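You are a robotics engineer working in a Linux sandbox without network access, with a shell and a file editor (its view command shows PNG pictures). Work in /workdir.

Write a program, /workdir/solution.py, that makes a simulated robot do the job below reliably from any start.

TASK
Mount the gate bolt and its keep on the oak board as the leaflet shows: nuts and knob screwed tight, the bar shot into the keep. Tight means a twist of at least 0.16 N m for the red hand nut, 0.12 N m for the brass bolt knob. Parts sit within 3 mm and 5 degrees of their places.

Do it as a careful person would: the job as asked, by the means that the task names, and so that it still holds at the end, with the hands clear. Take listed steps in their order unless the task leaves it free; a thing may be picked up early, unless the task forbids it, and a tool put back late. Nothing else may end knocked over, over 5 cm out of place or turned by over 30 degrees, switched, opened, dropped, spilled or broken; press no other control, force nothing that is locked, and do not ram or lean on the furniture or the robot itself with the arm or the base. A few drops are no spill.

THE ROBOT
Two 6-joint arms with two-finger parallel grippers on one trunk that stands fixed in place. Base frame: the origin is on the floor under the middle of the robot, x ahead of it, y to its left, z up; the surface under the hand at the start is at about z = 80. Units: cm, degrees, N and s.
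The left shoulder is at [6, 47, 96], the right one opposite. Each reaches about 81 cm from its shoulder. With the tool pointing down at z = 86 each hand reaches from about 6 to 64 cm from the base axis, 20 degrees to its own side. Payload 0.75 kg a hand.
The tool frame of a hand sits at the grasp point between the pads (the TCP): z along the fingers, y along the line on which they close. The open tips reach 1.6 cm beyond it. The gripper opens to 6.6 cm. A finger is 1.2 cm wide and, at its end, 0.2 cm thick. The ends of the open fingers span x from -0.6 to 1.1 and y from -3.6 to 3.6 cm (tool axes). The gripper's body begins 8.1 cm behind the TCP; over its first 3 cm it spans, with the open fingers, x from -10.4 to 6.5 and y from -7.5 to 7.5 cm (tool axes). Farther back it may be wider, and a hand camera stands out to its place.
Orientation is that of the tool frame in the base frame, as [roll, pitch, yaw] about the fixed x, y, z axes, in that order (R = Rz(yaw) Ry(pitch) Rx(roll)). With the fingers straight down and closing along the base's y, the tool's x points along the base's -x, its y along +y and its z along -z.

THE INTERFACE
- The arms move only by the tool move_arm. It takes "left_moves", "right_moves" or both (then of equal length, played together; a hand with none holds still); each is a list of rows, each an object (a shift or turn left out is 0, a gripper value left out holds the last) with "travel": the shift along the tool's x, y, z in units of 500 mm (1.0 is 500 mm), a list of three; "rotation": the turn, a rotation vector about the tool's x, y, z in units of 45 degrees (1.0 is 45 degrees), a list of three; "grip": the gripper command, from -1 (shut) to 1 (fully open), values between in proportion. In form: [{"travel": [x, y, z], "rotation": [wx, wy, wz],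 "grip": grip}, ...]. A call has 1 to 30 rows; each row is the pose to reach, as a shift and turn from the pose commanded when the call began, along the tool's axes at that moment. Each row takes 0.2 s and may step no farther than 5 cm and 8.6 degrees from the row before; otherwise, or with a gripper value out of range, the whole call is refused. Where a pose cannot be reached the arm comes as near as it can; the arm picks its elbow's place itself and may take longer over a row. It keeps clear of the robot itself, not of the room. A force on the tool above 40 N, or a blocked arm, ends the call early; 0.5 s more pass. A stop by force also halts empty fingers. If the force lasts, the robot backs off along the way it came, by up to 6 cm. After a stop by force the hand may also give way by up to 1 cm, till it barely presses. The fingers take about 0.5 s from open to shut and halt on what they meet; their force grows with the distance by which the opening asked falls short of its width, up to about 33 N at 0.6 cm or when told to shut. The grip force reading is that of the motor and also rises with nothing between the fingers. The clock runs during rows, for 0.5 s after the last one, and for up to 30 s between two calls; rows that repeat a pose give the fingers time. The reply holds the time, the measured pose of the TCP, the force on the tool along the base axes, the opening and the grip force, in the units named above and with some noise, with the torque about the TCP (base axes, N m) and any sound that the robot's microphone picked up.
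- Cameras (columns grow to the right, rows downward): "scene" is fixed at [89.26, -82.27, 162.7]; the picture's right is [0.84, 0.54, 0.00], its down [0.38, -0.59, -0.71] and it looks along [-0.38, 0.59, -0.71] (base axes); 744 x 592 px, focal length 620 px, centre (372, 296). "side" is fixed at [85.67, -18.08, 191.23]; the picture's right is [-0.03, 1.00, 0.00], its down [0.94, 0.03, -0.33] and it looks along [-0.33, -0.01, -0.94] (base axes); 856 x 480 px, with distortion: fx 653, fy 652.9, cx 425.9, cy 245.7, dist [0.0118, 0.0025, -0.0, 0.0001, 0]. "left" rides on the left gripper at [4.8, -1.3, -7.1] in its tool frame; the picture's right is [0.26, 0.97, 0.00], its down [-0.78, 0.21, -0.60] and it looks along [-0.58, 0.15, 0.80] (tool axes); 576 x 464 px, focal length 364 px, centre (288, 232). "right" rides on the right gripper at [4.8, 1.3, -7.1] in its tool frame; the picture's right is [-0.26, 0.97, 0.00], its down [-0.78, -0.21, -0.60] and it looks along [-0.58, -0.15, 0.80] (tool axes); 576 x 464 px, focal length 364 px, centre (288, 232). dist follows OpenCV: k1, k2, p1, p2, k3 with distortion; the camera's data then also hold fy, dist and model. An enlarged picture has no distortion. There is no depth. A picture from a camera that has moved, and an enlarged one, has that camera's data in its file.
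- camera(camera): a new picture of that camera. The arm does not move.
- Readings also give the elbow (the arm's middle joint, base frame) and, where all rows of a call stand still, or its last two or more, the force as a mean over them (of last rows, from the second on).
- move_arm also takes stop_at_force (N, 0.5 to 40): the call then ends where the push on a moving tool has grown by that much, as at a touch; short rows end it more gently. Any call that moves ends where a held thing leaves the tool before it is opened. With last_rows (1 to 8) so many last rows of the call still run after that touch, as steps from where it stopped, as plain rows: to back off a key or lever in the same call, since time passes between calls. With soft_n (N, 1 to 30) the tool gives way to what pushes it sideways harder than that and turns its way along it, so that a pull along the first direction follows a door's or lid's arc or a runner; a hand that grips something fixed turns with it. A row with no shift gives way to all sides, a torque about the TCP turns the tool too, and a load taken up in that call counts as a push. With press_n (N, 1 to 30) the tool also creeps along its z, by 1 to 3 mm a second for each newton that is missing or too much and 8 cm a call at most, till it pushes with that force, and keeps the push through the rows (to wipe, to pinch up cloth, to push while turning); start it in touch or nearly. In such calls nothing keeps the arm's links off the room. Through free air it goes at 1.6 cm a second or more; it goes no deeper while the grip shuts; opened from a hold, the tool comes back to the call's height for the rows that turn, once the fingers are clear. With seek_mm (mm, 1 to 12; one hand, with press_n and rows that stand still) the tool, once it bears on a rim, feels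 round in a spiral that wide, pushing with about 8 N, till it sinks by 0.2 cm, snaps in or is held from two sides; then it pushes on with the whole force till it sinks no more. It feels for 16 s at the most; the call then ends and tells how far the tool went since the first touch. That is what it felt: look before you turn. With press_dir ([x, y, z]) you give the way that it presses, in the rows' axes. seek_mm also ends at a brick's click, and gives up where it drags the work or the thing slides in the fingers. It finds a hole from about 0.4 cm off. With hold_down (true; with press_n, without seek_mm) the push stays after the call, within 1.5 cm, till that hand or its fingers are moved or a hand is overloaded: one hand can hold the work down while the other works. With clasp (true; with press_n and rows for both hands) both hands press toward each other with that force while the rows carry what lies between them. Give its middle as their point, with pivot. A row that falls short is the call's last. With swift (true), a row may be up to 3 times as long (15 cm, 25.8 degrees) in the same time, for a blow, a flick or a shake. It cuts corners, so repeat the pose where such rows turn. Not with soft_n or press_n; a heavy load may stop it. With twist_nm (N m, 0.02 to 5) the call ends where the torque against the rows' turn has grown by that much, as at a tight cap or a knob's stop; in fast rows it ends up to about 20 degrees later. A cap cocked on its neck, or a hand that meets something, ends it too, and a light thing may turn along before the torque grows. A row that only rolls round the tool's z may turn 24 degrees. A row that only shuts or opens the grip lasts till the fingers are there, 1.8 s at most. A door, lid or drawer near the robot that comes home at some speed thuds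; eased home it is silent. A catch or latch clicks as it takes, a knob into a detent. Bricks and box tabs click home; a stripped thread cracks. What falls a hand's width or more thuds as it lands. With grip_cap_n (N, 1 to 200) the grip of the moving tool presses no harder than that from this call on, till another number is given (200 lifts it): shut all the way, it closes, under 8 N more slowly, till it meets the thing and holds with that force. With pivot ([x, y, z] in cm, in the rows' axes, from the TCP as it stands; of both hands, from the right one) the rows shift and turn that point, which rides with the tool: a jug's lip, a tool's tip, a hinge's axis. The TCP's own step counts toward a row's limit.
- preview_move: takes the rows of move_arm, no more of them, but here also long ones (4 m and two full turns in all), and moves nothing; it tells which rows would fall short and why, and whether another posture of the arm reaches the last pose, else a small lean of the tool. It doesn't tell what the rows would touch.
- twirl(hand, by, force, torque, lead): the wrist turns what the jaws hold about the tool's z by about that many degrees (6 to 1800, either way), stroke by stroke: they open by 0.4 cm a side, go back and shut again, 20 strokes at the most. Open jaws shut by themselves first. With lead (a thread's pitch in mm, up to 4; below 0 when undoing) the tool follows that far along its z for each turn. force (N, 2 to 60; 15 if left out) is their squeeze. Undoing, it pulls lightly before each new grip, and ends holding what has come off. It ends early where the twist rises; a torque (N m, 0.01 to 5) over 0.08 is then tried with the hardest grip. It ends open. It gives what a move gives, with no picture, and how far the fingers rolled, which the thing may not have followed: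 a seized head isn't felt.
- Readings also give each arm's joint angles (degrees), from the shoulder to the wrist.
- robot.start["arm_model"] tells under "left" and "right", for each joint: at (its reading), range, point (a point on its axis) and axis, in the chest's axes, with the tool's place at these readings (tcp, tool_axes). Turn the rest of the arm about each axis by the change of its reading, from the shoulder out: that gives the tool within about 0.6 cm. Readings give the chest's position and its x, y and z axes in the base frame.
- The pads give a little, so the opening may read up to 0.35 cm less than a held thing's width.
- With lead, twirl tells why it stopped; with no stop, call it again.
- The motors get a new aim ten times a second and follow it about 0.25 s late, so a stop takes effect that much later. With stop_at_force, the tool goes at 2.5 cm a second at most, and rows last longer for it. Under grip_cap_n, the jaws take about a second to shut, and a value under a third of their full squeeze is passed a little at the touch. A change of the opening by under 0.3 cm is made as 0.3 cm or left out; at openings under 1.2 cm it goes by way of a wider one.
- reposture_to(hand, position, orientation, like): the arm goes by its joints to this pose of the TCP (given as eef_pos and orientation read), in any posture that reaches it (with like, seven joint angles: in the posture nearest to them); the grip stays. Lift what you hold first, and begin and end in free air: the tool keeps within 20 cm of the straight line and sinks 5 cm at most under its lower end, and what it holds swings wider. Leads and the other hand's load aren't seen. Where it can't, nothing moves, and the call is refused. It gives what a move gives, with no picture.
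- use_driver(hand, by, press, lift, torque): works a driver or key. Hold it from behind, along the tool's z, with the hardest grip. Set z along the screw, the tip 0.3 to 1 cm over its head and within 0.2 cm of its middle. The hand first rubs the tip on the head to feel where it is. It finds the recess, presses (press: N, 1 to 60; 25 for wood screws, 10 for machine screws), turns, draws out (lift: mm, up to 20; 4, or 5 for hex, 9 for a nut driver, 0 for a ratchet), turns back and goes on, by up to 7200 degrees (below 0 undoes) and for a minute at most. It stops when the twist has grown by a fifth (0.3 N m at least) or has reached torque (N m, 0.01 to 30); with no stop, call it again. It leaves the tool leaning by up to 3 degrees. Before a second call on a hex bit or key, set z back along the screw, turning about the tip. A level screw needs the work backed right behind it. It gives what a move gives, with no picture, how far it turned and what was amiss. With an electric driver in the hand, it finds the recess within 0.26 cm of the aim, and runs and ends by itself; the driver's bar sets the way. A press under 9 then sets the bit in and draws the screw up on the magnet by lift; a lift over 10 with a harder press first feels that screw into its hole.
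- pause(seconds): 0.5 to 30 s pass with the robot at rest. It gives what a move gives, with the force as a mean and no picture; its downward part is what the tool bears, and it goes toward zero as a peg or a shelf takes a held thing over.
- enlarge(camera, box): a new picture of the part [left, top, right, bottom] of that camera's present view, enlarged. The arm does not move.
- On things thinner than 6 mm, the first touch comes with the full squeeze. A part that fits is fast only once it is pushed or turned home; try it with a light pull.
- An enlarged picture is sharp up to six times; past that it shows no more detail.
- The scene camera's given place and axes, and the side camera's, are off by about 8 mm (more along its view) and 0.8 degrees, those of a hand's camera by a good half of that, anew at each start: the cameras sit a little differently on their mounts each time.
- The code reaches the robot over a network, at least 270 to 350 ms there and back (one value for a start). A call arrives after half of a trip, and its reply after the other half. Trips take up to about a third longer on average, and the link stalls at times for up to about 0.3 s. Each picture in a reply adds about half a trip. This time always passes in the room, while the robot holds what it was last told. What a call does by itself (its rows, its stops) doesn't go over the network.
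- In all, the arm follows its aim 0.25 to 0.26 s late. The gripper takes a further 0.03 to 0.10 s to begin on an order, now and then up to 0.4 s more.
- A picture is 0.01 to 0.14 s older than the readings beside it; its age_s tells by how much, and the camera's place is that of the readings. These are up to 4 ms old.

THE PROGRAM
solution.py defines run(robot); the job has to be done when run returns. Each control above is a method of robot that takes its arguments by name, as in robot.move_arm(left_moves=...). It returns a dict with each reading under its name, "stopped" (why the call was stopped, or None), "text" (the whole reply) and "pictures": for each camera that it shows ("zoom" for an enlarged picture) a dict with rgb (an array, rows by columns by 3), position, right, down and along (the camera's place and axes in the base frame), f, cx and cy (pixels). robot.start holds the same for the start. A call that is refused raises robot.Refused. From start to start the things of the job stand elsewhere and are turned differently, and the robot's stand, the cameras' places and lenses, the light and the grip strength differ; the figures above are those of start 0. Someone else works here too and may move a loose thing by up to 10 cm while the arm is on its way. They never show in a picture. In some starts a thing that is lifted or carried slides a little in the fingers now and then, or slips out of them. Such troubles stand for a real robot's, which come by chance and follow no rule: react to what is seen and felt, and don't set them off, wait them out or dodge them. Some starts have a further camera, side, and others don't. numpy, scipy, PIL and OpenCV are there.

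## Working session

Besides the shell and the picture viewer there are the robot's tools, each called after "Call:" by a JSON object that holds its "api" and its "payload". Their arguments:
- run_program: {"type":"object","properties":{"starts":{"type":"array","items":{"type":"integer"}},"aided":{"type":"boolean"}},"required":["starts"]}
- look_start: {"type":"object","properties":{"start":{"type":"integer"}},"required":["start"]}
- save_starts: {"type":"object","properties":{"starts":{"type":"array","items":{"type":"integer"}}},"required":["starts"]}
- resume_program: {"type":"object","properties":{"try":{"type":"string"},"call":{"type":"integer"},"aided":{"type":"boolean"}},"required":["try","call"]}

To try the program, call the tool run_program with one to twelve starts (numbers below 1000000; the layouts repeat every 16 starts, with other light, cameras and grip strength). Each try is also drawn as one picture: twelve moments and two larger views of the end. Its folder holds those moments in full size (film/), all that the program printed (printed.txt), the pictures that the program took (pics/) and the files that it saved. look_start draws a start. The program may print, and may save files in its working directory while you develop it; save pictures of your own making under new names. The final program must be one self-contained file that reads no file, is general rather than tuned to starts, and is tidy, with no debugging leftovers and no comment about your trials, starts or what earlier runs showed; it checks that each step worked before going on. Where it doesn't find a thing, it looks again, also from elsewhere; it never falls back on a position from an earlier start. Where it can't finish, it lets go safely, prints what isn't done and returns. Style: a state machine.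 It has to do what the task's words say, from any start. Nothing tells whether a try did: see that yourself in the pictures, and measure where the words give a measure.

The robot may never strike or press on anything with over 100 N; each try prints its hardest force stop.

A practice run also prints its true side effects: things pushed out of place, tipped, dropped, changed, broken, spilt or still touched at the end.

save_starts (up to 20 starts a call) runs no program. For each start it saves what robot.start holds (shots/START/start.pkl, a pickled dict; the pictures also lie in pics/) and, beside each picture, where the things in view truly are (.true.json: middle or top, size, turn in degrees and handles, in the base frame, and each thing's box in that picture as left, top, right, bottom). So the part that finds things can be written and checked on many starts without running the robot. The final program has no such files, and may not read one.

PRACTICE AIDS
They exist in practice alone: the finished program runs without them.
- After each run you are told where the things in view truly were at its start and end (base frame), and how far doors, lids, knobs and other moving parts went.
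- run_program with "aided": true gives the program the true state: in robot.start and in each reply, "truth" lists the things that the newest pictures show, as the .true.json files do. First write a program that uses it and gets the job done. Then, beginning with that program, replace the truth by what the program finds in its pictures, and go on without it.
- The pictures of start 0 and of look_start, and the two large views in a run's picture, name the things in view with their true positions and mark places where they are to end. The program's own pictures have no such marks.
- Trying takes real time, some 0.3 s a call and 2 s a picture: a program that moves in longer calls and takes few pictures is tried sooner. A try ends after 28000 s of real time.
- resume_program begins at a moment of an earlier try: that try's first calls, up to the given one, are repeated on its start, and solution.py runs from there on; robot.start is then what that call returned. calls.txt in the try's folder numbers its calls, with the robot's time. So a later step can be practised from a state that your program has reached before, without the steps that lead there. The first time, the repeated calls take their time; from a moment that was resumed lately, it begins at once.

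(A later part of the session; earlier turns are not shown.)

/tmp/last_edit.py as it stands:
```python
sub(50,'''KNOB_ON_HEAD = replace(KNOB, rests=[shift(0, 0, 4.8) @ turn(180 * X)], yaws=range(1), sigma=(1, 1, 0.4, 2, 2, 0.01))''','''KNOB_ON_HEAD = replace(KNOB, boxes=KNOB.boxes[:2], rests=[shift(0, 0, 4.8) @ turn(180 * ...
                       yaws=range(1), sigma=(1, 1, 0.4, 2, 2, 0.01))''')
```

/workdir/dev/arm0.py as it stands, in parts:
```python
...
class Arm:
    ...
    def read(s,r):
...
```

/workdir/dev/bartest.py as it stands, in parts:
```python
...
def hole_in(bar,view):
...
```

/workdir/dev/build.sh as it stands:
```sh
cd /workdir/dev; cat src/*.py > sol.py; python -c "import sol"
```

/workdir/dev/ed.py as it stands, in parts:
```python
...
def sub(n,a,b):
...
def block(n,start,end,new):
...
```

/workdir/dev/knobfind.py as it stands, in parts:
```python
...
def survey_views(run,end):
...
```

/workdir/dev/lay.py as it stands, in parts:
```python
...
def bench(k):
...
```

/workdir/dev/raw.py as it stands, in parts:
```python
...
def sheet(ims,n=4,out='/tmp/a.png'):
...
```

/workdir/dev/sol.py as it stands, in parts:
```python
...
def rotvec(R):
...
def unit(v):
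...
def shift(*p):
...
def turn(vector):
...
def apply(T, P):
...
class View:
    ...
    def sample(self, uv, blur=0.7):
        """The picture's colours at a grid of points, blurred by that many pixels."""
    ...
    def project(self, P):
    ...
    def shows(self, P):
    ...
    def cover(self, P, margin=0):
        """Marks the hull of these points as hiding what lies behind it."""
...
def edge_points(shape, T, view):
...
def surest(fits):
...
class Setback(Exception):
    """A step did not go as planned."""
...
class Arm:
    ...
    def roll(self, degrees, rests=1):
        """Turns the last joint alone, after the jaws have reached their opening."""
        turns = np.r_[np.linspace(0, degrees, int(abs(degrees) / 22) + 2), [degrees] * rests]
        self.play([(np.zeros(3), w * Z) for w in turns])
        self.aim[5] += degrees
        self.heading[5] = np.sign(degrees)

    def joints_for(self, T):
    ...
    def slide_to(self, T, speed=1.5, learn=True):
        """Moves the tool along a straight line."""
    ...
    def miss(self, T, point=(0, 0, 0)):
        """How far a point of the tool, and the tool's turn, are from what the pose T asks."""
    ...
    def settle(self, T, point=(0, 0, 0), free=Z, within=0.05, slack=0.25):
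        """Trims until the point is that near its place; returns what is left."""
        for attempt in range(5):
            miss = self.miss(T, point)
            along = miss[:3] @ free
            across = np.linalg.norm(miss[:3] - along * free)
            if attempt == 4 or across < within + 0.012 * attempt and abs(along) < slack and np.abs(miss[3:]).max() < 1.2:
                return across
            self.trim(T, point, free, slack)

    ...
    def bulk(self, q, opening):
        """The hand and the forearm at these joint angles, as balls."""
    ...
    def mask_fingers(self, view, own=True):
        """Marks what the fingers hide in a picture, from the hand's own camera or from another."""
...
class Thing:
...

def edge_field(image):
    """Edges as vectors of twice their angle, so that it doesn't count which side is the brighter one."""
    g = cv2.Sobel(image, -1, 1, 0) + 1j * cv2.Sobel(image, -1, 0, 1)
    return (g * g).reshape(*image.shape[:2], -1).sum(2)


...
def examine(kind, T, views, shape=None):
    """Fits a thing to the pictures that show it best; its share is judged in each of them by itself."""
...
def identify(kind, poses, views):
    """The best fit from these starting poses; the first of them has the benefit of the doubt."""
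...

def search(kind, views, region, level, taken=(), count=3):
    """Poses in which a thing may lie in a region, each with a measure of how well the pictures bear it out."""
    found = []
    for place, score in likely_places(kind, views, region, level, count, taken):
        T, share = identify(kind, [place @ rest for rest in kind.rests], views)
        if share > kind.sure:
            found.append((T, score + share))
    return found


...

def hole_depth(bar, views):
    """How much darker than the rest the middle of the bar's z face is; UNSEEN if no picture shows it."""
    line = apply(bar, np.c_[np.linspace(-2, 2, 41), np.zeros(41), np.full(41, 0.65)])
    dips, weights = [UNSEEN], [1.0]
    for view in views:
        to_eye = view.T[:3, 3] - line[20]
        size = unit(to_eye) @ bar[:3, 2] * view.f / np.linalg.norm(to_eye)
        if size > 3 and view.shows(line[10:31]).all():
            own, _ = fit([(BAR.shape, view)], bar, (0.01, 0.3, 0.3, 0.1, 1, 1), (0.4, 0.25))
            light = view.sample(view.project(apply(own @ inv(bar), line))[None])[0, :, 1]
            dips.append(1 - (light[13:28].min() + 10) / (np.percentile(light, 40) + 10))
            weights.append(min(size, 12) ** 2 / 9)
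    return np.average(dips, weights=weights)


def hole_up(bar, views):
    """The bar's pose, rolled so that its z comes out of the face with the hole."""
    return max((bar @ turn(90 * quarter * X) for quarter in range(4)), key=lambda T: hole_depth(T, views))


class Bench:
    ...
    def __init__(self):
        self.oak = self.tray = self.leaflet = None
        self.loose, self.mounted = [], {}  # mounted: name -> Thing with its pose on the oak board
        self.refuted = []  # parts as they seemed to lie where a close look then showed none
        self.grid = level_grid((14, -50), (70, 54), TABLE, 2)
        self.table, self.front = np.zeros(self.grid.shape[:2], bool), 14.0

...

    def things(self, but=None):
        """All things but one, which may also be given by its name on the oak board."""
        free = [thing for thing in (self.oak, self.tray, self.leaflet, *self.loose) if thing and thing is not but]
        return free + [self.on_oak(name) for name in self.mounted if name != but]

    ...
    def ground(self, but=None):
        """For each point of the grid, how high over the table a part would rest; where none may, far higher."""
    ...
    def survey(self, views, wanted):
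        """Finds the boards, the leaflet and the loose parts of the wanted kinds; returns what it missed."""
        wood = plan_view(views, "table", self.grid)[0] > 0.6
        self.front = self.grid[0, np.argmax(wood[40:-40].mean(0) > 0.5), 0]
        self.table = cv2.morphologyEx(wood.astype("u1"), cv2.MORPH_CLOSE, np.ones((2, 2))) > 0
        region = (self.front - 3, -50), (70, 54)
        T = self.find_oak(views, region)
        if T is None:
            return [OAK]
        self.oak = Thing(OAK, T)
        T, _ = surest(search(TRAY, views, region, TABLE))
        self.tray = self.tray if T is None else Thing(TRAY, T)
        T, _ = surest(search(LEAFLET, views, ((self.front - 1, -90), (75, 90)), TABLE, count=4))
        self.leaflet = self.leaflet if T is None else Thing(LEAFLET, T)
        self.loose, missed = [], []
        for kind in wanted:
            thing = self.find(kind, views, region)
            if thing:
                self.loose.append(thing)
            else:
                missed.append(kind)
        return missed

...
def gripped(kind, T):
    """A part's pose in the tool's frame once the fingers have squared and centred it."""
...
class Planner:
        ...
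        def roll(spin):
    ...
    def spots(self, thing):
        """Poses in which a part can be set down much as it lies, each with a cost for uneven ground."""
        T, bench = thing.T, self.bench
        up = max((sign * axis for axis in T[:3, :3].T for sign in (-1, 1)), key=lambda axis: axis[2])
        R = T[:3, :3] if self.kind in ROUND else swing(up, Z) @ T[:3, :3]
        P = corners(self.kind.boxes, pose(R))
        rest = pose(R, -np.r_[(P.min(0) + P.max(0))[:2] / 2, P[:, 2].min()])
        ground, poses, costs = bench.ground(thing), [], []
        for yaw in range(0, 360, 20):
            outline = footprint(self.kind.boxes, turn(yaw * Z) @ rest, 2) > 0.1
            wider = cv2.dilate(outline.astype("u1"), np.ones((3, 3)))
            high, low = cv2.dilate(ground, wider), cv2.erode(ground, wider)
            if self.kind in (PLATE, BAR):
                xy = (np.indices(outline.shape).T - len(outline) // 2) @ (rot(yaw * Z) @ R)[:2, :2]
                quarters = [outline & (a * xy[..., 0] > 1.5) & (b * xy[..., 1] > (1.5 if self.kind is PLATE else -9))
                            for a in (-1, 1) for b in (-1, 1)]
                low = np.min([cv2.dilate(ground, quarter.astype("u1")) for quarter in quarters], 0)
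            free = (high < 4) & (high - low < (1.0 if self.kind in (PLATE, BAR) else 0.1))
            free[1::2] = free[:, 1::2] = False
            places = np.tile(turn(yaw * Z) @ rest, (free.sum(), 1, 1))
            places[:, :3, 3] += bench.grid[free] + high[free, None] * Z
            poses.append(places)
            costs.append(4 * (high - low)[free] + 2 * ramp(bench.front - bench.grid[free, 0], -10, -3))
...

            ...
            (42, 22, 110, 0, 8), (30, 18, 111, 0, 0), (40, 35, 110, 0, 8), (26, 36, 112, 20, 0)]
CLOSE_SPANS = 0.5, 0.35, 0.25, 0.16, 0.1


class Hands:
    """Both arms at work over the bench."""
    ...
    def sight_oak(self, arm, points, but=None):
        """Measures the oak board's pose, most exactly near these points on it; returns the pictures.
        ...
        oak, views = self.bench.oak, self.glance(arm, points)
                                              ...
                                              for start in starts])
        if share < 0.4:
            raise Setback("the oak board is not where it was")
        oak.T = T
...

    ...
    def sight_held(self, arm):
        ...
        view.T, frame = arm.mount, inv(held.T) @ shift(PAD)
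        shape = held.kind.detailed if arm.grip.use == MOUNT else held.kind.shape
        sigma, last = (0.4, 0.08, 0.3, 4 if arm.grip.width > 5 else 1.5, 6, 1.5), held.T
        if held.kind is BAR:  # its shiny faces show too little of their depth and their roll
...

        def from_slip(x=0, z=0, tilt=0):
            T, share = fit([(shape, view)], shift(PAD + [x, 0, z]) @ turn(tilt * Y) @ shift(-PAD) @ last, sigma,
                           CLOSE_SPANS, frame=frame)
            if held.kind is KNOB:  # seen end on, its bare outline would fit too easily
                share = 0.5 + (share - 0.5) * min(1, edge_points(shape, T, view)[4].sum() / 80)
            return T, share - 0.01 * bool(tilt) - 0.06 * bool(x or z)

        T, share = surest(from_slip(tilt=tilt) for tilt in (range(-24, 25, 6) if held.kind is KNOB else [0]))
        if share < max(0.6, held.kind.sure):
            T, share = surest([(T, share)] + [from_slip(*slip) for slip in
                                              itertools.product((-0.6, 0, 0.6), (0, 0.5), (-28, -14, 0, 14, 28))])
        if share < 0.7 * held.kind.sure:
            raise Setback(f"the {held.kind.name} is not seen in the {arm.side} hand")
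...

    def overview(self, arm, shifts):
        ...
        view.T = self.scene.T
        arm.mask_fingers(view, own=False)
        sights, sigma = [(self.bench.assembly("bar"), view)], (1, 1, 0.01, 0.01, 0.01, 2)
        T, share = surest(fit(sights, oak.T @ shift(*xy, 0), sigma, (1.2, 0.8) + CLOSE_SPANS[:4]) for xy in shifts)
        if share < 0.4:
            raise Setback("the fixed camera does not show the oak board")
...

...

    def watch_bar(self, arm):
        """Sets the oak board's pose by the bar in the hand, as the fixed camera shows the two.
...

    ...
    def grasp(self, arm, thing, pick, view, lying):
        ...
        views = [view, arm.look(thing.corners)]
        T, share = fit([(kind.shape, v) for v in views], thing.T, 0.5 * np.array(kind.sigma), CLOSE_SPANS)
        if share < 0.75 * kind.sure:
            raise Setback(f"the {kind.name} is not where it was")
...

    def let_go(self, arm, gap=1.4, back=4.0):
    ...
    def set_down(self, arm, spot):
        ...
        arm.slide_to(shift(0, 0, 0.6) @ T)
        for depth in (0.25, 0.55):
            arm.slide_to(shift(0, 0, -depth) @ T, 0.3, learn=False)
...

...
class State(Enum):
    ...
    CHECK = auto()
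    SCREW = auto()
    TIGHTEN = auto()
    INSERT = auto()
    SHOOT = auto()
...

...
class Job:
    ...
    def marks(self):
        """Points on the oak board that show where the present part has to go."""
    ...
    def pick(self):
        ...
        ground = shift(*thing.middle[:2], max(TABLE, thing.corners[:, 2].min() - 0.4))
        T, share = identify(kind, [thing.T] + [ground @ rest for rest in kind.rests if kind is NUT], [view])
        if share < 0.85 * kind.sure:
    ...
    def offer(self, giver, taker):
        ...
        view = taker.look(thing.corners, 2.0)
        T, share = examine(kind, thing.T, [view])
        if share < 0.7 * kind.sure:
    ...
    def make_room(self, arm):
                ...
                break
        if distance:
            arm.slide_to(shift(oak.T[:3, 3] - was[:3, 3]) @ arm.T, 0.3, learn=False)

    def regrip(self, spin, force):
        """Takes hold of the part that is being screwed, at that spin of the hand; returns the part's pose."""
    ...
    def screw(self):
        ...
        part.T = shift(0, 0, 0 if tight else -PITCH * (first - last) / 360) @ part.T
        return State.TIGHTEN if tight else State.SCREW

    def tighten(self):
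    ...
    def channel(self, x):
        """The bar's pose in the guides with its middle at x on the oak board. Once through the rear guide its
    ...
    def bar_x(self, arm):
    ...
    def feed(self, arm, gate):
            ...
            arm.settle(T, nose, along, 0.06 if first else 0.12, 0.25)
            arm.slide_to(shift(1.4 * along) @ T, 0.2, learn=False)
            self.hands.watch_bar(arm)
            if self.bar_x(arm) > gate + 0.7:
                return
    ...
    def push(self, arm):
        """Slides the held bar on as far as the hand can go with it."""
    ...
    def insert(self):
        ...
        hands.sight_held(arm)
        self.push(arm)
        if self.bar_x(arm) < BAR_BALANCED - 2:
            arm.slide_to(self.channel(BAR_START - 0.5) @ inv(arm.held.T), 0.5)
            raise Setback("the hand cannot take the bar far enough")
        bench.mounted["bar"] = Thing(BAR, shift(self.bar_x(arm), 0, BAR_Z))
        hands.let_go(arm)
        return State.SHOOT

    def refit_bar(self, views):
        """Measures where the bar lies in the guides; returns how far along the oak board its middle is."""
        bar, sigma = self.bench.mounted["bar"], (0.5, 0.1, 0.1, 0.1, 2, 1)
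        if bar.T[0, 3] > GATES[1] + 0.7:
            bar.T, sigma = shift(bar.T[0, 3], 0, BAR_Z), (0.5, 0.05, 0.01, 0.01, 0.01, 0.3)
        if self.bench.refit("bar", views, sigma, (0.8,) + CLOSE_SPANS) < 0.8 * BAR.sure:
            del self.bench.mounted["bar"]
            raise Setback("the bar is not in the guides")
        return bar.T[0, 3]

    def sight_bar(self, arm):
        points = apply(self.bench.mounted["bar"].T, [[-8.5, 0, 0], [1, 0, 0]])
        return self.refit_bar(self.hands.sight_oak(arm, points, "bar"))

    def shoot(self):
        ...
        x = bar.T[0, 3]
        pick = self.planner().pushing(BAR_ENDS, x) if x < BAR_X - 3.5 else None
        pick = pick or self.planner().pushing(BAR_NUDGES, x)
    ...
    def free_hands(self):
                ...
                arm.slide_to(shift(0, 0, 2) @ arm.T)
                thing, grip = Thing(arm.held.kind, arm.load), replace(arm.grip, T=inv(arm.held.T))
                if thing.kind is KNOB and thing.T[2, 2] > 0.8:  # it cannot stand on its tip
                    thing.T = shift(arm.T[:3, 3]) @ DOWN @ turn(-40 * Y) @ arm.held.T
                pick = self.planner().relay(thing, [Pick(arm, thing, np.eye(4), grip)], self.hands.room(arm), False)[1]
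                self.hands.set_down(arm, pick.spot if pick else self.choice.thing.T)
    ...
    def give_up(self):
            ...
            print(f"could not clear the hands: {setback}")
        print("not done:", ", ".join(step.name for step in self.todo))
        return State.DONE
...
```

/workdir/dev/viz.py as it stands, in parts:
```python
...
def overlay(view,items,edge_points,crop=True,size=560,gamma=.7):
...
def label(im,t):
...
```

View /tmp/a.png

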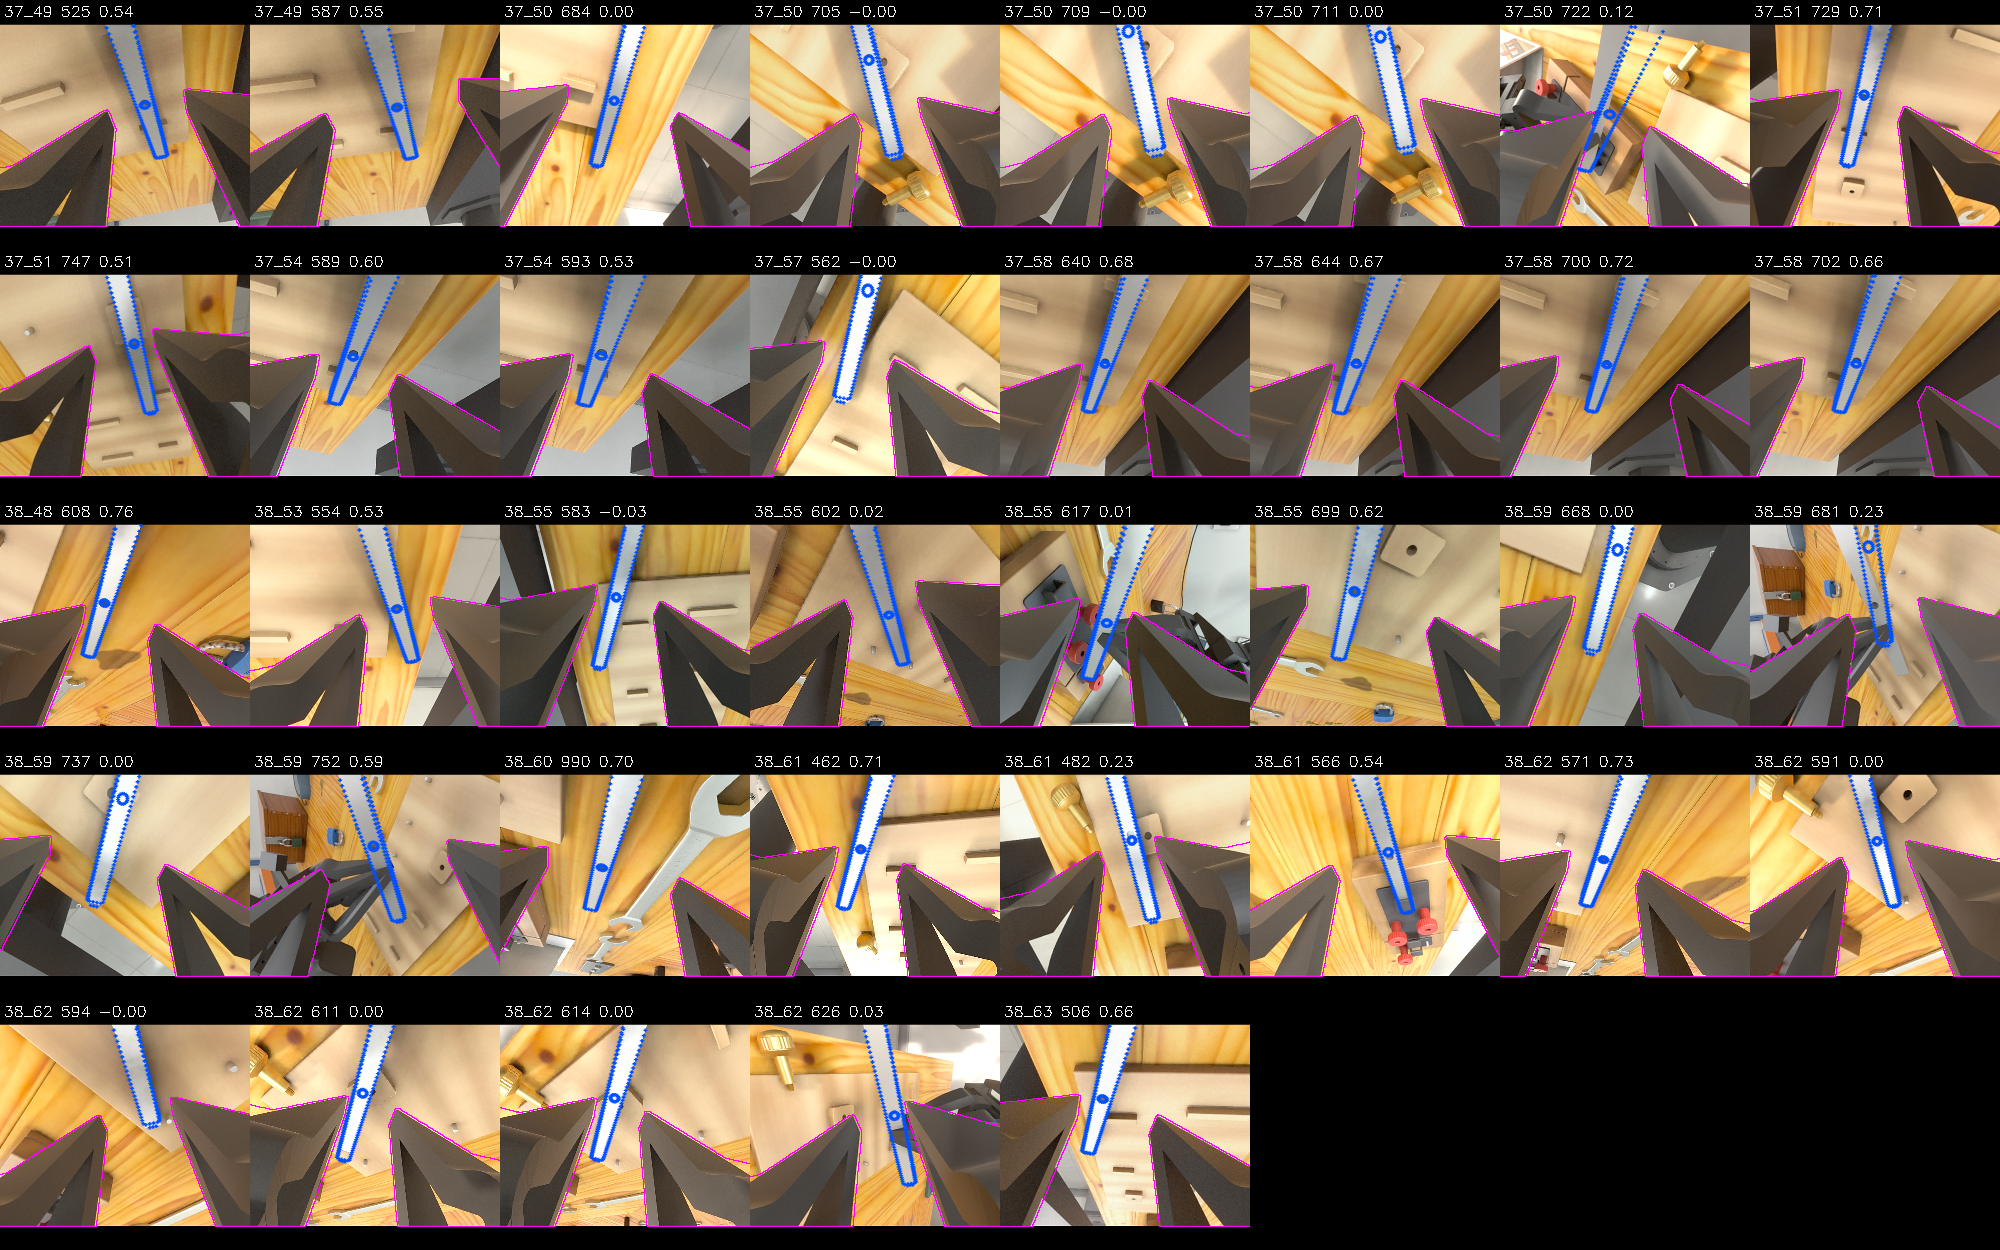

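```bash
cd /workdir && cat > dev/bartest2.py <<'E'
from bartest import *
ims=[]
for d in D:
    if d['state']!='INSERT':continue
    v=d['views'][0];v.T=d['mount'];H=d['held'];last=gripped(BAR,H);frame=inv(H)@shift(PAD)
    out=f"{d['run']} {d['n']} {d['side'][0]}"
    nose=8.5*X*np.sign(1)
    for sig in ((0.3,0.015,0.03,0.05,0.7,0.3),(0.3,0.015,0.1,0.05,1.5,0.3),(0.5,0.015,0.3,0.05,3,0.3)):
        res=[]
        for x in (0,-.7,.7,-1.4,1.4):
            A,share=fit([(BAR.detailed,v)],last@shift(x,0,0),sig,CLOSE_SPANS,frame=frame)
            res.append((A,(share-0.45)*edge_points(BAR.detailed,A,v)[4].sum()-0.7*abs(x),share))
        A,_,s=max(res,key=lambda r:r[1]);E=inv(H)@A
        far=-np.sign(H[0,0])*8.5*X
        out+=f" | {s:.2f} x{E[0,3]:5.2f} z{E[2,3]:5.2f} t{rotvec(E[:3,:3])[1]:5.1f} far{apply(E,far)[2]:5.2f}"
    feeds=[l for l in open(f"runs/{d['run']}/trace.txt") if 'watch_bar' in l and int(l[1:].split()[0])>d['n']]
    k=[i for i,l in enumerate(feeds) if (m:=l.split('rel [')[-1].split()[0]) and float(m)>-15.8]
    print(out,'tries',(k[0]+1)//2 if k else None)
    ims.append(label(overlay(v,[(BAR.detailed,A)],edge_points,crop=False,size=330),f"{d['run'][1:3]}_{d['run'][9:]} {d['n']} {s:.2f}"))
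sheet(ims,5)
E
cd dev && python -c "
import os;os.chdir('/workdir');import sys;sys.path.insert(0,'dev');exec(open('dev/bartest2.py').read())"
```

```text
035_start32 541 l | 0.86 x 0.01 z 0.01 t  0.4 far 0.07 | 0.86 x 0.01 z 0.01 t  0.5 far 0.08 | 0.86 x 0.02 z 0.01 t  0.5 far 0.09 tries 1
036_start32 541 l | 0.85 x 0.10 z-0.08 t -0.7 far-0.18 | 0.85 x 0.06 z-0.10 t -0.9 far-0.24 | 0.85 x 0.05 z-0.11 t -1.0 far-0.25 tries 6
037_start49 600 r | 0.87 x 0.00 z 0.00 t -0.2 far 0.03 | 0.87 x 0.01 z-0.00 t -0.2 far 0.03 | 0.87 x 0.01 z-0.00 t -0.2 far 0.03 tries 1
037_start50 739 l | 0.71 x 0.05 z-0.03 t -0.4 far 0.04 | 0.72 x 0.10 z-0.06 t -0.4 far 0.01 | 0.72 x 0.10 z-0.06 t -0.5 far 0.01 tries 1
037_start51 763 r | 0.73 x-0.07 z-0.17 t  2.8 far-0.59 | 0.73 x-0.00 z-0.25 t  2.5 far-0.63 | 0.73 x 0.01 z-0.27 t  2.5 far-0.64 tries 2
037_start54 605 l | 0.88 x-0.05 z 0.02 t -0.1 far 0.04 | 0.88 x-0.08 z 0.04 t -0.1 far 0.05 | 0.88 x-0.08 z 0.04 t -0.1 far 0.05 tries 1
037_start58 712 l | 0.81 x 0.22 z-0.17 t  0.9 far-0.29 | 0.81 x 0.23 z-0.17 t  1.0 far-0.32 | 0.81 x 0.23 z-0.17 t  1.0 far-0.32 tries 1
038_start48 622 l | 0.86 x-0.04 z-0.04 t -0.8 far-0.16 | 0.86 x-0.07 z-0.05 t -0.8 far-0.18 | 0.86 x-0.07 z-0.06 t -0.8 far-0.18 tries 1
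038_start53 569 r | 0.83 x-0.09 z 0.06 t  0.1 far 0.04 | 0.83 x-0.14 z 0.10 t  0.2 far 0.07 | 0.83 x-0.15 z 0.10 t  0.2 far 0.07 tries 1
038_start55 641 l | 0.84 x-1.81 z-0.08 t  1.9 far-0.37 | 0.85 x-1.84 z-0.05 t  2.1 far-0.36 | 0.85 x-1.85 z-0.05 t  2.1 far-0.36 tries 1
038_start55 714 l | 0.86 x-0.02 z 0.02 t -0.1 far 0.03 | 0.86 x-0.04 z 0.03 t -0.0 far 0.04 | 0.86 x-0.04 z 0.04 t -0.0 far 0.04 tries 1
038_start59 770 r | 0.78 x-0.02 z-0.01 t  0.2 far 0.02 | 0.78 x-0.03 z-0.02 t  0.3 far 0.02 | 0.79 x-0.03 z-0.03 t  0.3 far 0.02 tries 1
038_start60 1003 l | 0.80 x-0.33 z-0.15 t  0.7 far-0.05 | 0.83 x 0.02 z 0.01 t  0.1 far 0.03 | 0.83 x 0.03 z 0.01 t  0.1 far 0.03 tries 1
038_start61 498 r | 0.77 x-0.00 z-0.02 t  0.1 far-0.01 | 0.76 x-0.01 z-0.05 t  0.2 far-0.01 | 0.76 x-0.01 z-0.05 t  0.2 far-0.01 tries 1
038_start63 520 l | 0.79 x-0.14 z-0.10 t  0.4 far-0.05 | 0.80 x-0.08 z-0.06 t  0.3 far-0.02 | 0.80 x-0.07 z-0.05 t  0.2 far-0.01 tries 1
```

View /tmp/a.png

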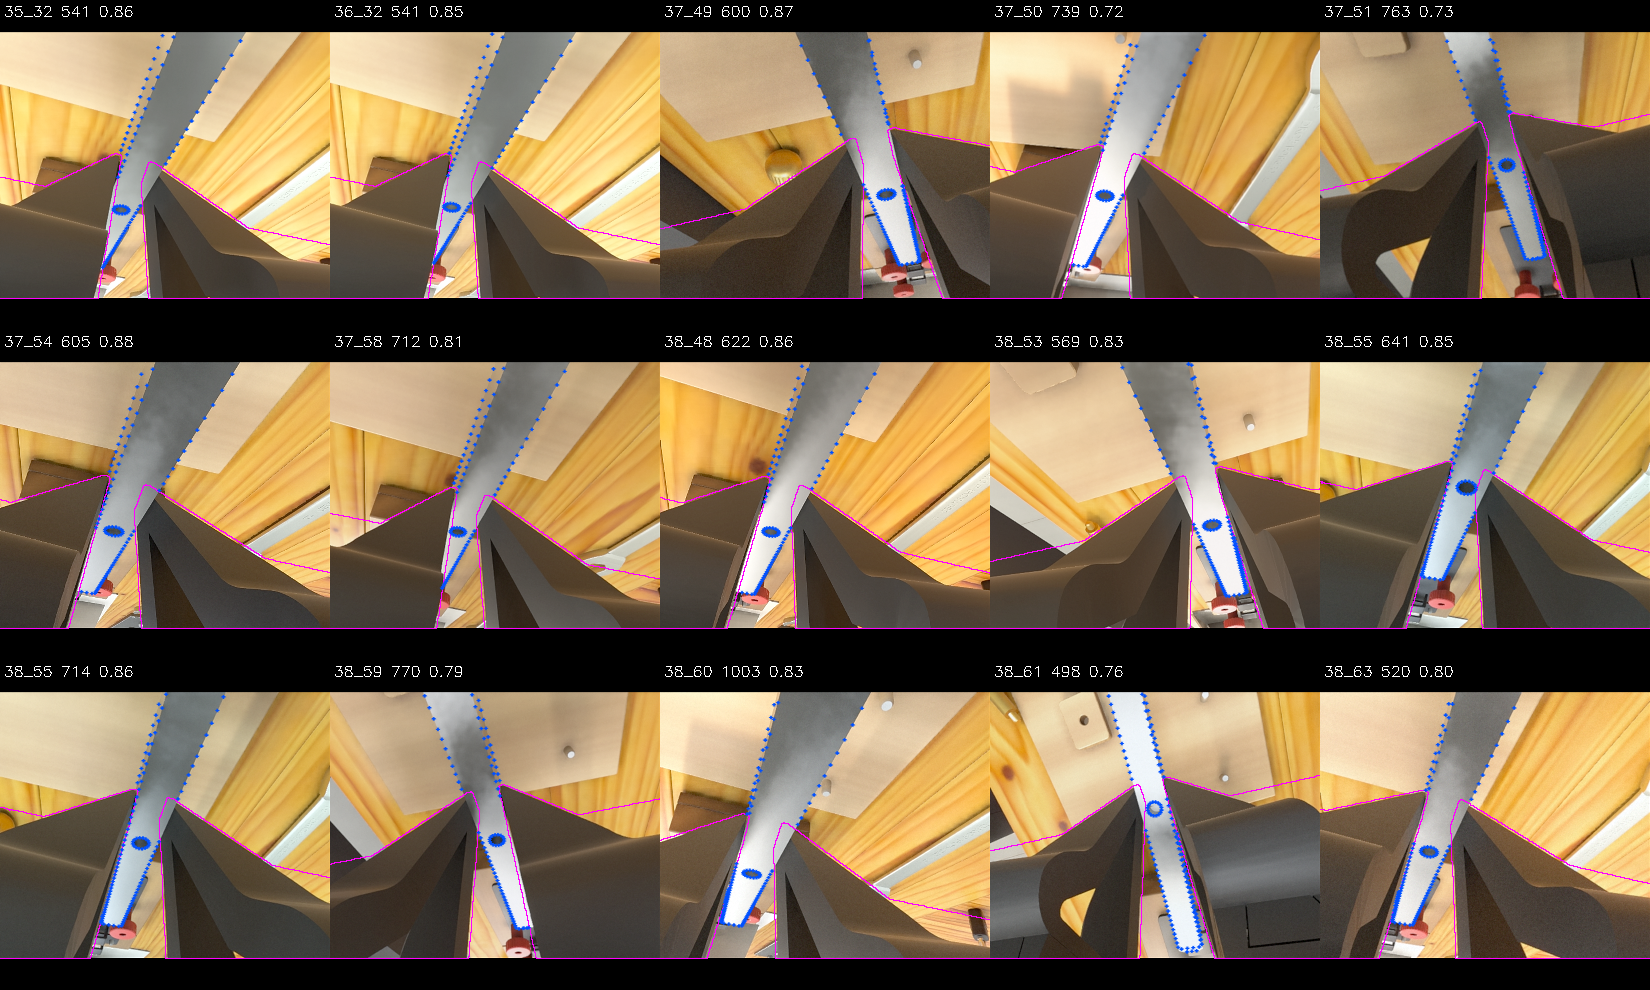

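```bash
cd /workdir && sed -n 1,22p dev/knobfind.py; cat > dev/holetest.py <<'E'
from bartest import *
from knobfind import survey_views
def hole_new(bar,views):
    dips,weights=[UNSEEN],[1.0]
    for view in views:
        to_eye=view.T[:3,3]-apply(bar,0.65*Z);size=unit(to_eye)@bar[:3,2]*view.f/np.linalg.norm(to_eye)
        if size>3 and view.shows(apply(bar,[[-1,0,.65],[0,0,.65],[1,0,.65]])).all():
            own,_=fit([(BAR.shape,view)],bar,(0.01,0.3,0.3,0.1,1,1),(0.4,0.25))
            dips.append(hole_in(own,view)[0]);weights.append(min(size,12)**2/9)
    return np.average(dips,weights=weights)
for r in sorted(glob.glob('/workdir/runs/03[78]_*')):
    run=r.split('/')[-1]
    n=min(int(f.split('/')[-1].split('.')[0]) for f in glob.glob(r+'/snap/*'))
    j,views=survey_views(run,n)
    b=[t for t in j.bench.loose if t.kind is BAR]
    if not b:print(run,'none');continue
    F=[b[0].T@turn(90*q*X) for q in range(4)]
    print(run,np.array([T[2,2] for T in F]).round(),'old',np.array([hole_depth(T,views) for T in F]),'new',np.array([hole_new(T,views) for T in F]))
E
cd /workdir && PYTHONPATH=dev python dev/holetest.py
```

```text
import sys;sys.path.insert(0,'/workdir/dev')
from raw import *
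import dev,re
G.f=open('/dev/null','w')
def survey_views(run,end):
    job=job_at(run,end);fs=files(run);views=[]
    cs=sorted(c for c in fs if end-48<c<=end and 'zoom' not in fs[c] and 'scene' not in fs[c])
    start=max(int(m[1]) for l in open(f'/workdir/runs/{run}/trace.txt') if (m:=re.match(r'\[(\d+) \d+s\] ===== (SURVEY|CALIB)',l)) and int(m[1])<end)
    for c in cs:
        if c>start:
            a=job.hands.arms['left' in fs[c]];v=raw(run,c,job);a.width=6.6;views.append(pose_view(v,a))
    return job,views
if __name__=='__main__':
  ims=[]
  for a in sys.argv[1:]:
    run,end=a.split(':');run=run if '_' in run else '037_start'+run;job,views=survey_views(run,int(end));B=job.bench
    region=(B.front-3,-50),(70,54);out=[]
    for level,reg,taken in((TABLE,region,B.oak.boxes+B.leaflet.boxes),(TABLE+OAK_TOP,(B.oak.corners[:,:2].min(0)-4,B.oak.corners[:,:2].max(0)+4),[])):
        for place,score in likely_places(KNOB,views,reg,level,4,taken):
            T,share=dev.IDF(KNOB,[place@r for r in KNOB.rests],views);out.append((share,score,level,T))
    print(a,len(views),' | '.join(f'{s:.2f} {sc:.2f} {Thing(KNOB,T).middle.round(1)} {T[2,2]:.1f}' for s,sc,l,T in sorted(out,key=lambda o:-o[0])[:3]))
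    T=max(out,key=lambda o:o[0])[3];P=corners(KNOB.boxes,T)Traceback (most recent call last):
  File "/workdir/dev/holetest.py", line 1, in <module>
    from bartest import *
  File "/workdir/dev/bartest.py", line 2, in <module>
    from raw import *
  File "/workdir/dev/raw.py", line 3, in <module>
    from dev import *
  File "/workdir/dev/dev.py", line 4, in <module>
    import cv2;cv2.setNumThreads(1)
    ^^^^^^^^^^
ModuleNotFoundError: No module named 'cv2'
```

```bash
cd /workdir && python dev/holetest.py
```

```text
037_start49 [ 1.  0. -1. -0.] old [0.42 0.15 0.15 0.07] new [0.39 0.15 0.15 0.08]
037_start50 none
037_start51 [ 1.  0. -1. -0.] old [0.36 0.15 0.15 0.07] new [0.33 0.15 0.15 0.05]
037_start52 [-0.  1.  0. -1.] old [0.28 0.01 0.15 0.15] new [ 0.24 -0.01  0.15  0.15]
037_start54 [ 1.  0. -1. -0.] old [0.54 0.15 0.15 0.07] new [0.52 0.15 0.15 0.06]
037_start56 [ 1.  0. -1. -0.] old [0.55 0.15 0.15 0.05] new [0.5  0.15 0.15 0.05]
037_start57 [ 0. -1. -0.  1.] old [0.15 0.15 0.15 0.02] new [0.15 0.15 0.15 0.01]
037_start58 [ 1.  0. -1. -0.] old [0.49 0.15 0.15 0.06] new [0.48 0.15 0.15 0.06]
038_start48 [ 1. -0. -1.  0.] old [0.65 0.15 0.15 0.02] new [0.62 0.15 0.15 0.02]
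038_start53 [ 1.  0. -1. -0.] old [0.41 0.15 0.15 0.08] new [ 0.4   0.15  0.15 -0.04]
038_start55 [ 0. -1. -0.  1.] old [0.15 0.15 0.15 0.02] new [0.15 0.15 0.15 0.01]
038_start59 [-0.  1.  0. -1.] old [0.17 0.01 0.15 0.15] new [ 0.16 -0.02  0.15  0.15]
038_start60 [ 1.  0. -1. -0.] old [0.53 0.15 0.15 0.03] new [0.47 0.15 0.15 0.02]
038_start61 [ 1.  0. -1. -0.] old [0.53 0.15 0.15 0.06] new [0.53 0.15 0.15 0.07]
038_start62 [ 1.  0. -1. -0.] old [0.7  0.15 0.15 0.03] new [0.66 0.15 0.15 0.03]
038_start63 [ 1. -0. -1.  0.] old [0.37 0.15 0.15 0.15] new [0.34 0.15 0.15 0.15]
```

```bash
cd /workdir && python dev/ed.py <<'E'
# --- finding
sub(50,'''def search(kind, views, region, level, taken=(), count=3):''','''def fit_close(kind, views, T, sigma, spans, frame=np.eye(4)):
    """Fits a part to close pictures. These may show only one end of the bar, so it is fitted from several starts
    along its length, with and without its hole, and the fit that accounts for the most edges counts."""
    def from_start(shape, x):
        A, share = fit([(shape, view) for view in views], T @ shift(x, 0, 0), sigma, spans, frame=frame)
        return (A, share), (share - 0.45) * sum(edge_points(shape, A, view)[4].sum() for view in views) - abs(x)

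    starts = itertools.product((BAR.shape, BAR.detailed), 0.8 * np.arange(-3, 4)) if kind is BAR else [(kind.shape, 0)]
    return surest(itertools.starmap(from_start, starts))[0]


def recognise(kind, poses, view):
    """Finds a part in one close picture, at one of these poses or a little beside the first."""
    T, share = identify(kind, poses, [view])
    if share < kind.sure:
        beside = [shift(way * axis) @ poses[0] for axis in view.T[:3, :2].T for way in (-1.2, 1.2)]
        other, its_share = identify(kind, beside, [view])
        T, share = (other, its_share) if its_share > share + 0.08 else (T, share)
    return fit_close(BAR, [view], T, BAR.sigma, CLOSE_SPANS[:4]) if kind is BAR else (T, share)


def search(kind, views, region, level, taken=(), count=3):''')
block(50,'def hole_depth(bar, views):','def hole_up(bar, views):','''def hole_depth(bar, views):
    """How much darker than all round it the darkest spot on the bar's z face is; UNSEEN if no picture shows it."""
    face = np.stack([*np.meshgrid(np.linspace(-3, 3, 61), np.linspace(-0.7, 0.7, 15)), np.full((15, 61), 0.65)], -1)
    middle, ring = apply(bar, face[7, 20:41]), [np.round(5 * rot(a * Z)[0, :2]).astype(int) for a in range(0, 360, 45)]
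    dips, weights = [UNSEEN], [1.0]
    for view in views:
        to_eye = view.T[:3, 3] - middle[10]
        size = unit(to_eye) @ bar[:3, 2] * view.f / np.linalg.norm(to_eye)
        if size > 3 and view.shows(middle).all():
            P = apply(fit([(BAR.shape, view)], bar, (0.01, 0.3, 0.3, 0.1, 1, 1), (0.4, 0.25))[0], face)
            light = cv2.blur(view.sample(view.project(P))[..., 1], (2, 2)) + 10
            rim = np.min([np.roll(light, step, (0, 1)) for step in ring], 0)
            dips.append(((1 - light / rim) * view.shows(P))[5:10, 5:-5].max())
            weights.append(min(size, 12) ** 2 / 9)
    return np.average(dips, weights=weights)


''')
sub(50,'''def edge_field(image):''','''CLOSE_SPANS = 0.5, 0.35, 0.25, 0.16, 0.1


def edge_field(image):''')
sub(70,'''CLOSE_SPANS = 0.5, 0.35, 0.25, 0.16, 0.1
''','')
sub(50,'''        self.refuted = []  # parts''','''        self.home = None  # where the oak board is to stay
        self.refuted = []  # parts''')
sub(50,'''        self.oak = Thing(OAK, T)
''','''        self.home = T[:3, 3] + (self.way_home() if self.oak else 0)
        self.oak = Thing(OAK, T)
''')
sub(50,'''    def things(self, but=None):''','''    def way_home(self):
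        return (self.home - self.oak.T[:3, 3]) * [1, 1, 0]

    def things(self, but=None):''')
# --- spots: the stands are no support
sub(60,'''            high, low = cv2.dilate(ground, wider), cv2.erode(ground, wider)
''','''            high, low = cv2.dilate(ground, wider), cv2.erode(firm, wider)
''')
sub(60,'''low = np.min([cv2.dilate(ground, quarter''','''low = np.min([cv2.dilate(firm, quarter''')
sub(60,'''        ground, poses, costs = bench.ground(thing), [], []
''','''        ground, poses, costs = bench.ground(thing), [], []
        firm = np.minimum(ground, 0.9)  # the stands on the parts board are too small to bear anything steadily
''')
# --- hands
sub(70,'''        shape = held.kind.detailed if arm.grip.use == MOUNT else held.kind.shape
''','')
sub(70,'''            T, share = fit([(shape, view)], shift(PAD + [x, 0, z]) @ turn(tilt * Y) @ shift(-PAD) @ last, sigma,
                           CLOSE_SPANS, frame=frame)
''','''            start = shift(PAD + [x, 0, z]) @ turn(tilt * Y) @ shift(-PAD) @ last
            T, share = fit_close(held.kind, [view], start, sigma, CLOSE_SPANS, frame)
''')
sub(70,'''edge_points(shape, T, view)[4].sum() / 80)''','''edge_points(KNOB.shape, T, view)[4].sum() / 80)''')
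sub(70,'''        T, share = surest(from_slip(tilt=tilt) for tilt in (range(-24, 25, 6) if held.kind is KNOB else [0]))
        if share < max(0.6, held.kind.sure):
            T, share = surest([(T, share)] + [from_slip(*slip) for slip in
                                              itertools.product((-0.6, 0, 0.6), (0, 0.5), (-28, -14, 0, 14, 28))])
''','''        end_on = held.kind is KNOB and arm.grip.use == MOUNT
        T, share = surest(from_slip(tilt=tilt) for tilt in (range(-24, 25, 6) if end_on else [0]))
        if share < max(0.6, held.kind.sure):
            slips = itertools.product([0] if held.kind is BAR else (-0.6, 0, 0.6), (0, 0.5), (-28, -14, 0, 14, 28))
            T, share = surest([(T, share), *itertools.starmap(from_slip, slips)])
''')
sub(70,'''        arm.mask_fingers(view, own=False)
''','''        arm.mask_fingers(view, own=False)
        for *middle, radius in arm.bulk(arm.q, arm.width):
            view.cover(middle + radius * ROD_CORNERS[:, :2] @ view.T[:3, :2].T)
''')
sub(70,'''        if share < 0.4:
            raise Setback("the fixed camera''','''        if share < 0.35:
            raise Setback("the fixed camera''')
sub(70,'''        T, share = fit([(kind.shape, v) for v in views], thing.T, 0.5 * np.array(kind.sigma), CLOSE_SPANS)
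''','''        T, share = fit_close(kind, views, thing.T, 0.5 * np.array(kind.sigma), CLOSE_SPANS)
''')
sub(70,'''for depth in (0.25, 0.55):''','''for depth in (0.25, 0.55, 0.9):''')
sub(30,'''        self.heading[5] = np.sign(degrees)
''','''        self.heading[5], self.astray = np.sign(degrees), True
''')
sub(30,'''            if attempt == 4 or across < within + 0.012 * attempt and abs(along) < slack and np.abs(miss[3:]).max() < 1.2:
''','''            near = across < within + 0.012 * attempt and abs(along) < slack
            if attempt == 4 or near and np.abs(miss[3:]).max() < 1.2:
''')
# --- job
sub(80,'''    SCREW = auto()
''','''    SCREW = auto()
    RESTORE = auto()
''')
sub(80,'''identify(kind, [thing.T] + [ground @ rest for rest in kind.rests if kind is NUT], [view])''','''recognise(kind, [thing.T] + [ground @ rest for rest in kind.rests if kind is NUT], view)''')
sub(80,'''examine(kind, thing.T, [view])''','''recognise(kind, [thing.T], view)''')
sub(80,'''        if distance:
''','''        if distance:
            self.bench.home = oak.T[:3, 3]
''')
sub(80,'''        return State.TIGHTEN if tight else State.SCREW
''','''        if not tight:
            return State.SCREW
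        return State.RESTORE if step.kind is NUT and np.linalg.norm(self.bench.way_home()) > 1.8 else State.TIGHTEN

    def restore(self):
        """Draws the oak board back to its place by the nut, since screwing makes it creep."""
        arm, oak = self.arm, self.bench.oak
        self.regrip(np.mean(self.arc(arm)), 200)
        start = arm.T
        arm.slide_to(shift(self.bench.way_home()) @ start, 0.3, learn=False)
        oak.T = shift((arm.T - start)[:3, 3] * [1, 1, 0]) @ oak.T
        return State.TIGHTEN
''')
sub(80,'''            arm.slide_to(shift(1.4 * along) @ T, 0.2, learn=False)
            self.hands.watch_bar(arm)
''','''            T = shift(1.4 * along) @ T
            arm.slide_to(T, 0.2, learn=False)
            short = arm.miss(T, PAD)[:3] @ along
            if short > 0.2:
                arm.slide_to(shift(min(short, 0.8) * along) @ T, 0.2, learn=False)
            self.hands.watch_bar(arm)
''')
sub(80,'''        self.push(arm)
        if self.bar_x(arm) < BAR_BALANCED - 2:
            arm.slide_to(self.channel(BAR_START - 0.5) @ inv(arm.held.T), 0.5)
            raise Setback("the hand cannot take the bar far enough")
        bench.mounted["bar"] = Thing(BAR, shift(self.bar_x(arm), 0, BAR_Z))
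        hands.let_go(arm)
        return State.SHOOT
''','''        try:
            self.push(arm)
            if self.bar_x(arm) < BAR_BALANCED - 2:
                raise Setback("the hand cannot take the bar far enough")
        except Setback:
            self.withdraw(arm)
            raise
        bench.mounted["bar"] = Thing(BAR, shift(self.bar_x(arm), 0, BAR_Z))
        hands.let_go(arm)
        return State.SHOOT

    def withdraw(self, arm):
        """Draws the bar back out of the guide. Unless it is seen to come out, it counts as being in there."""
        bench, x = self.bench, self.bar_x(arm)
        bench.mounted["bar"] = Thing(BAR, shift(x, 0, BAR_Z))
        if arm.width > 0.5:
            arm.slide_to(shift(min(0, BAR_START - 1 - x) * bench.oak.T[:3, 0]) @ arm.T, 0.4)
            self.hands.sight_oak(arm, self.marks(), "bar")
        if self.bar_x(arm) < GATES[0]:
            del bench.mounted["bar"]
''')
sub(80,'''if x < BAR_X - 3.5 else None''','''if x < GATES[2] - 1.7 else None''')
sub(80,'''                thing, grip = Thing(arm.held.kind, arm.load), replace(arm.grip, T=inv(arm.held.T))
                if thing.kind is KNOB and thing.T[2, 2] > 0.8:  # it cannot stand on its tip
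                    thing.T = shift(arm.T[:3, 3]) @ DOWN @ turn(-40 * Y) @ arm.held.T
''','''                thing, grip = Thing(arm.held.kind, self.choice.thing.T), replace(arm.grip, T=inv(arm.held.T))
                if grip.use == MOUNT:  # the knob cannot stand on its tip
                    thing.T = shift(thing.middle) @ DOWN @ turn(-40 * (thing.kind is KNOB) * Y) @ arm.held.T
''')
sub(80,'''        print("not done:", ", ".join(step.name for step in self.todo))''','''        print("not done:", ", ".join(step.name for step in self.todo) or "the last look over the work")''')
E
grep -n "detailed" dev/src/*.py | cut -c1-150
```

```text
edited
dev/src/50_find.py:41:    detailed: Shape = None  # its shape once it is known which way up it is
dev/src/50_find.py:44:        self.detailed = self.detailed or self.shape
dev/src/50_find.py:199:    starts = itertools.product((BAR.shape, BAR.detailed), 0.8 * np.arange(-3, 4)) if kind is BAR else [(kind.shape, 0)]
dev/src/50_find.py:296:        parts = {name: (thing.kind.detailed, thing.T) for name, thing in self.mounted.items()}
dev/src/50_find.py:303:        return fit([(Group([(kind.detailed, np.eye(4))], screens), view) for view in views], T, sigma, spans)
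```

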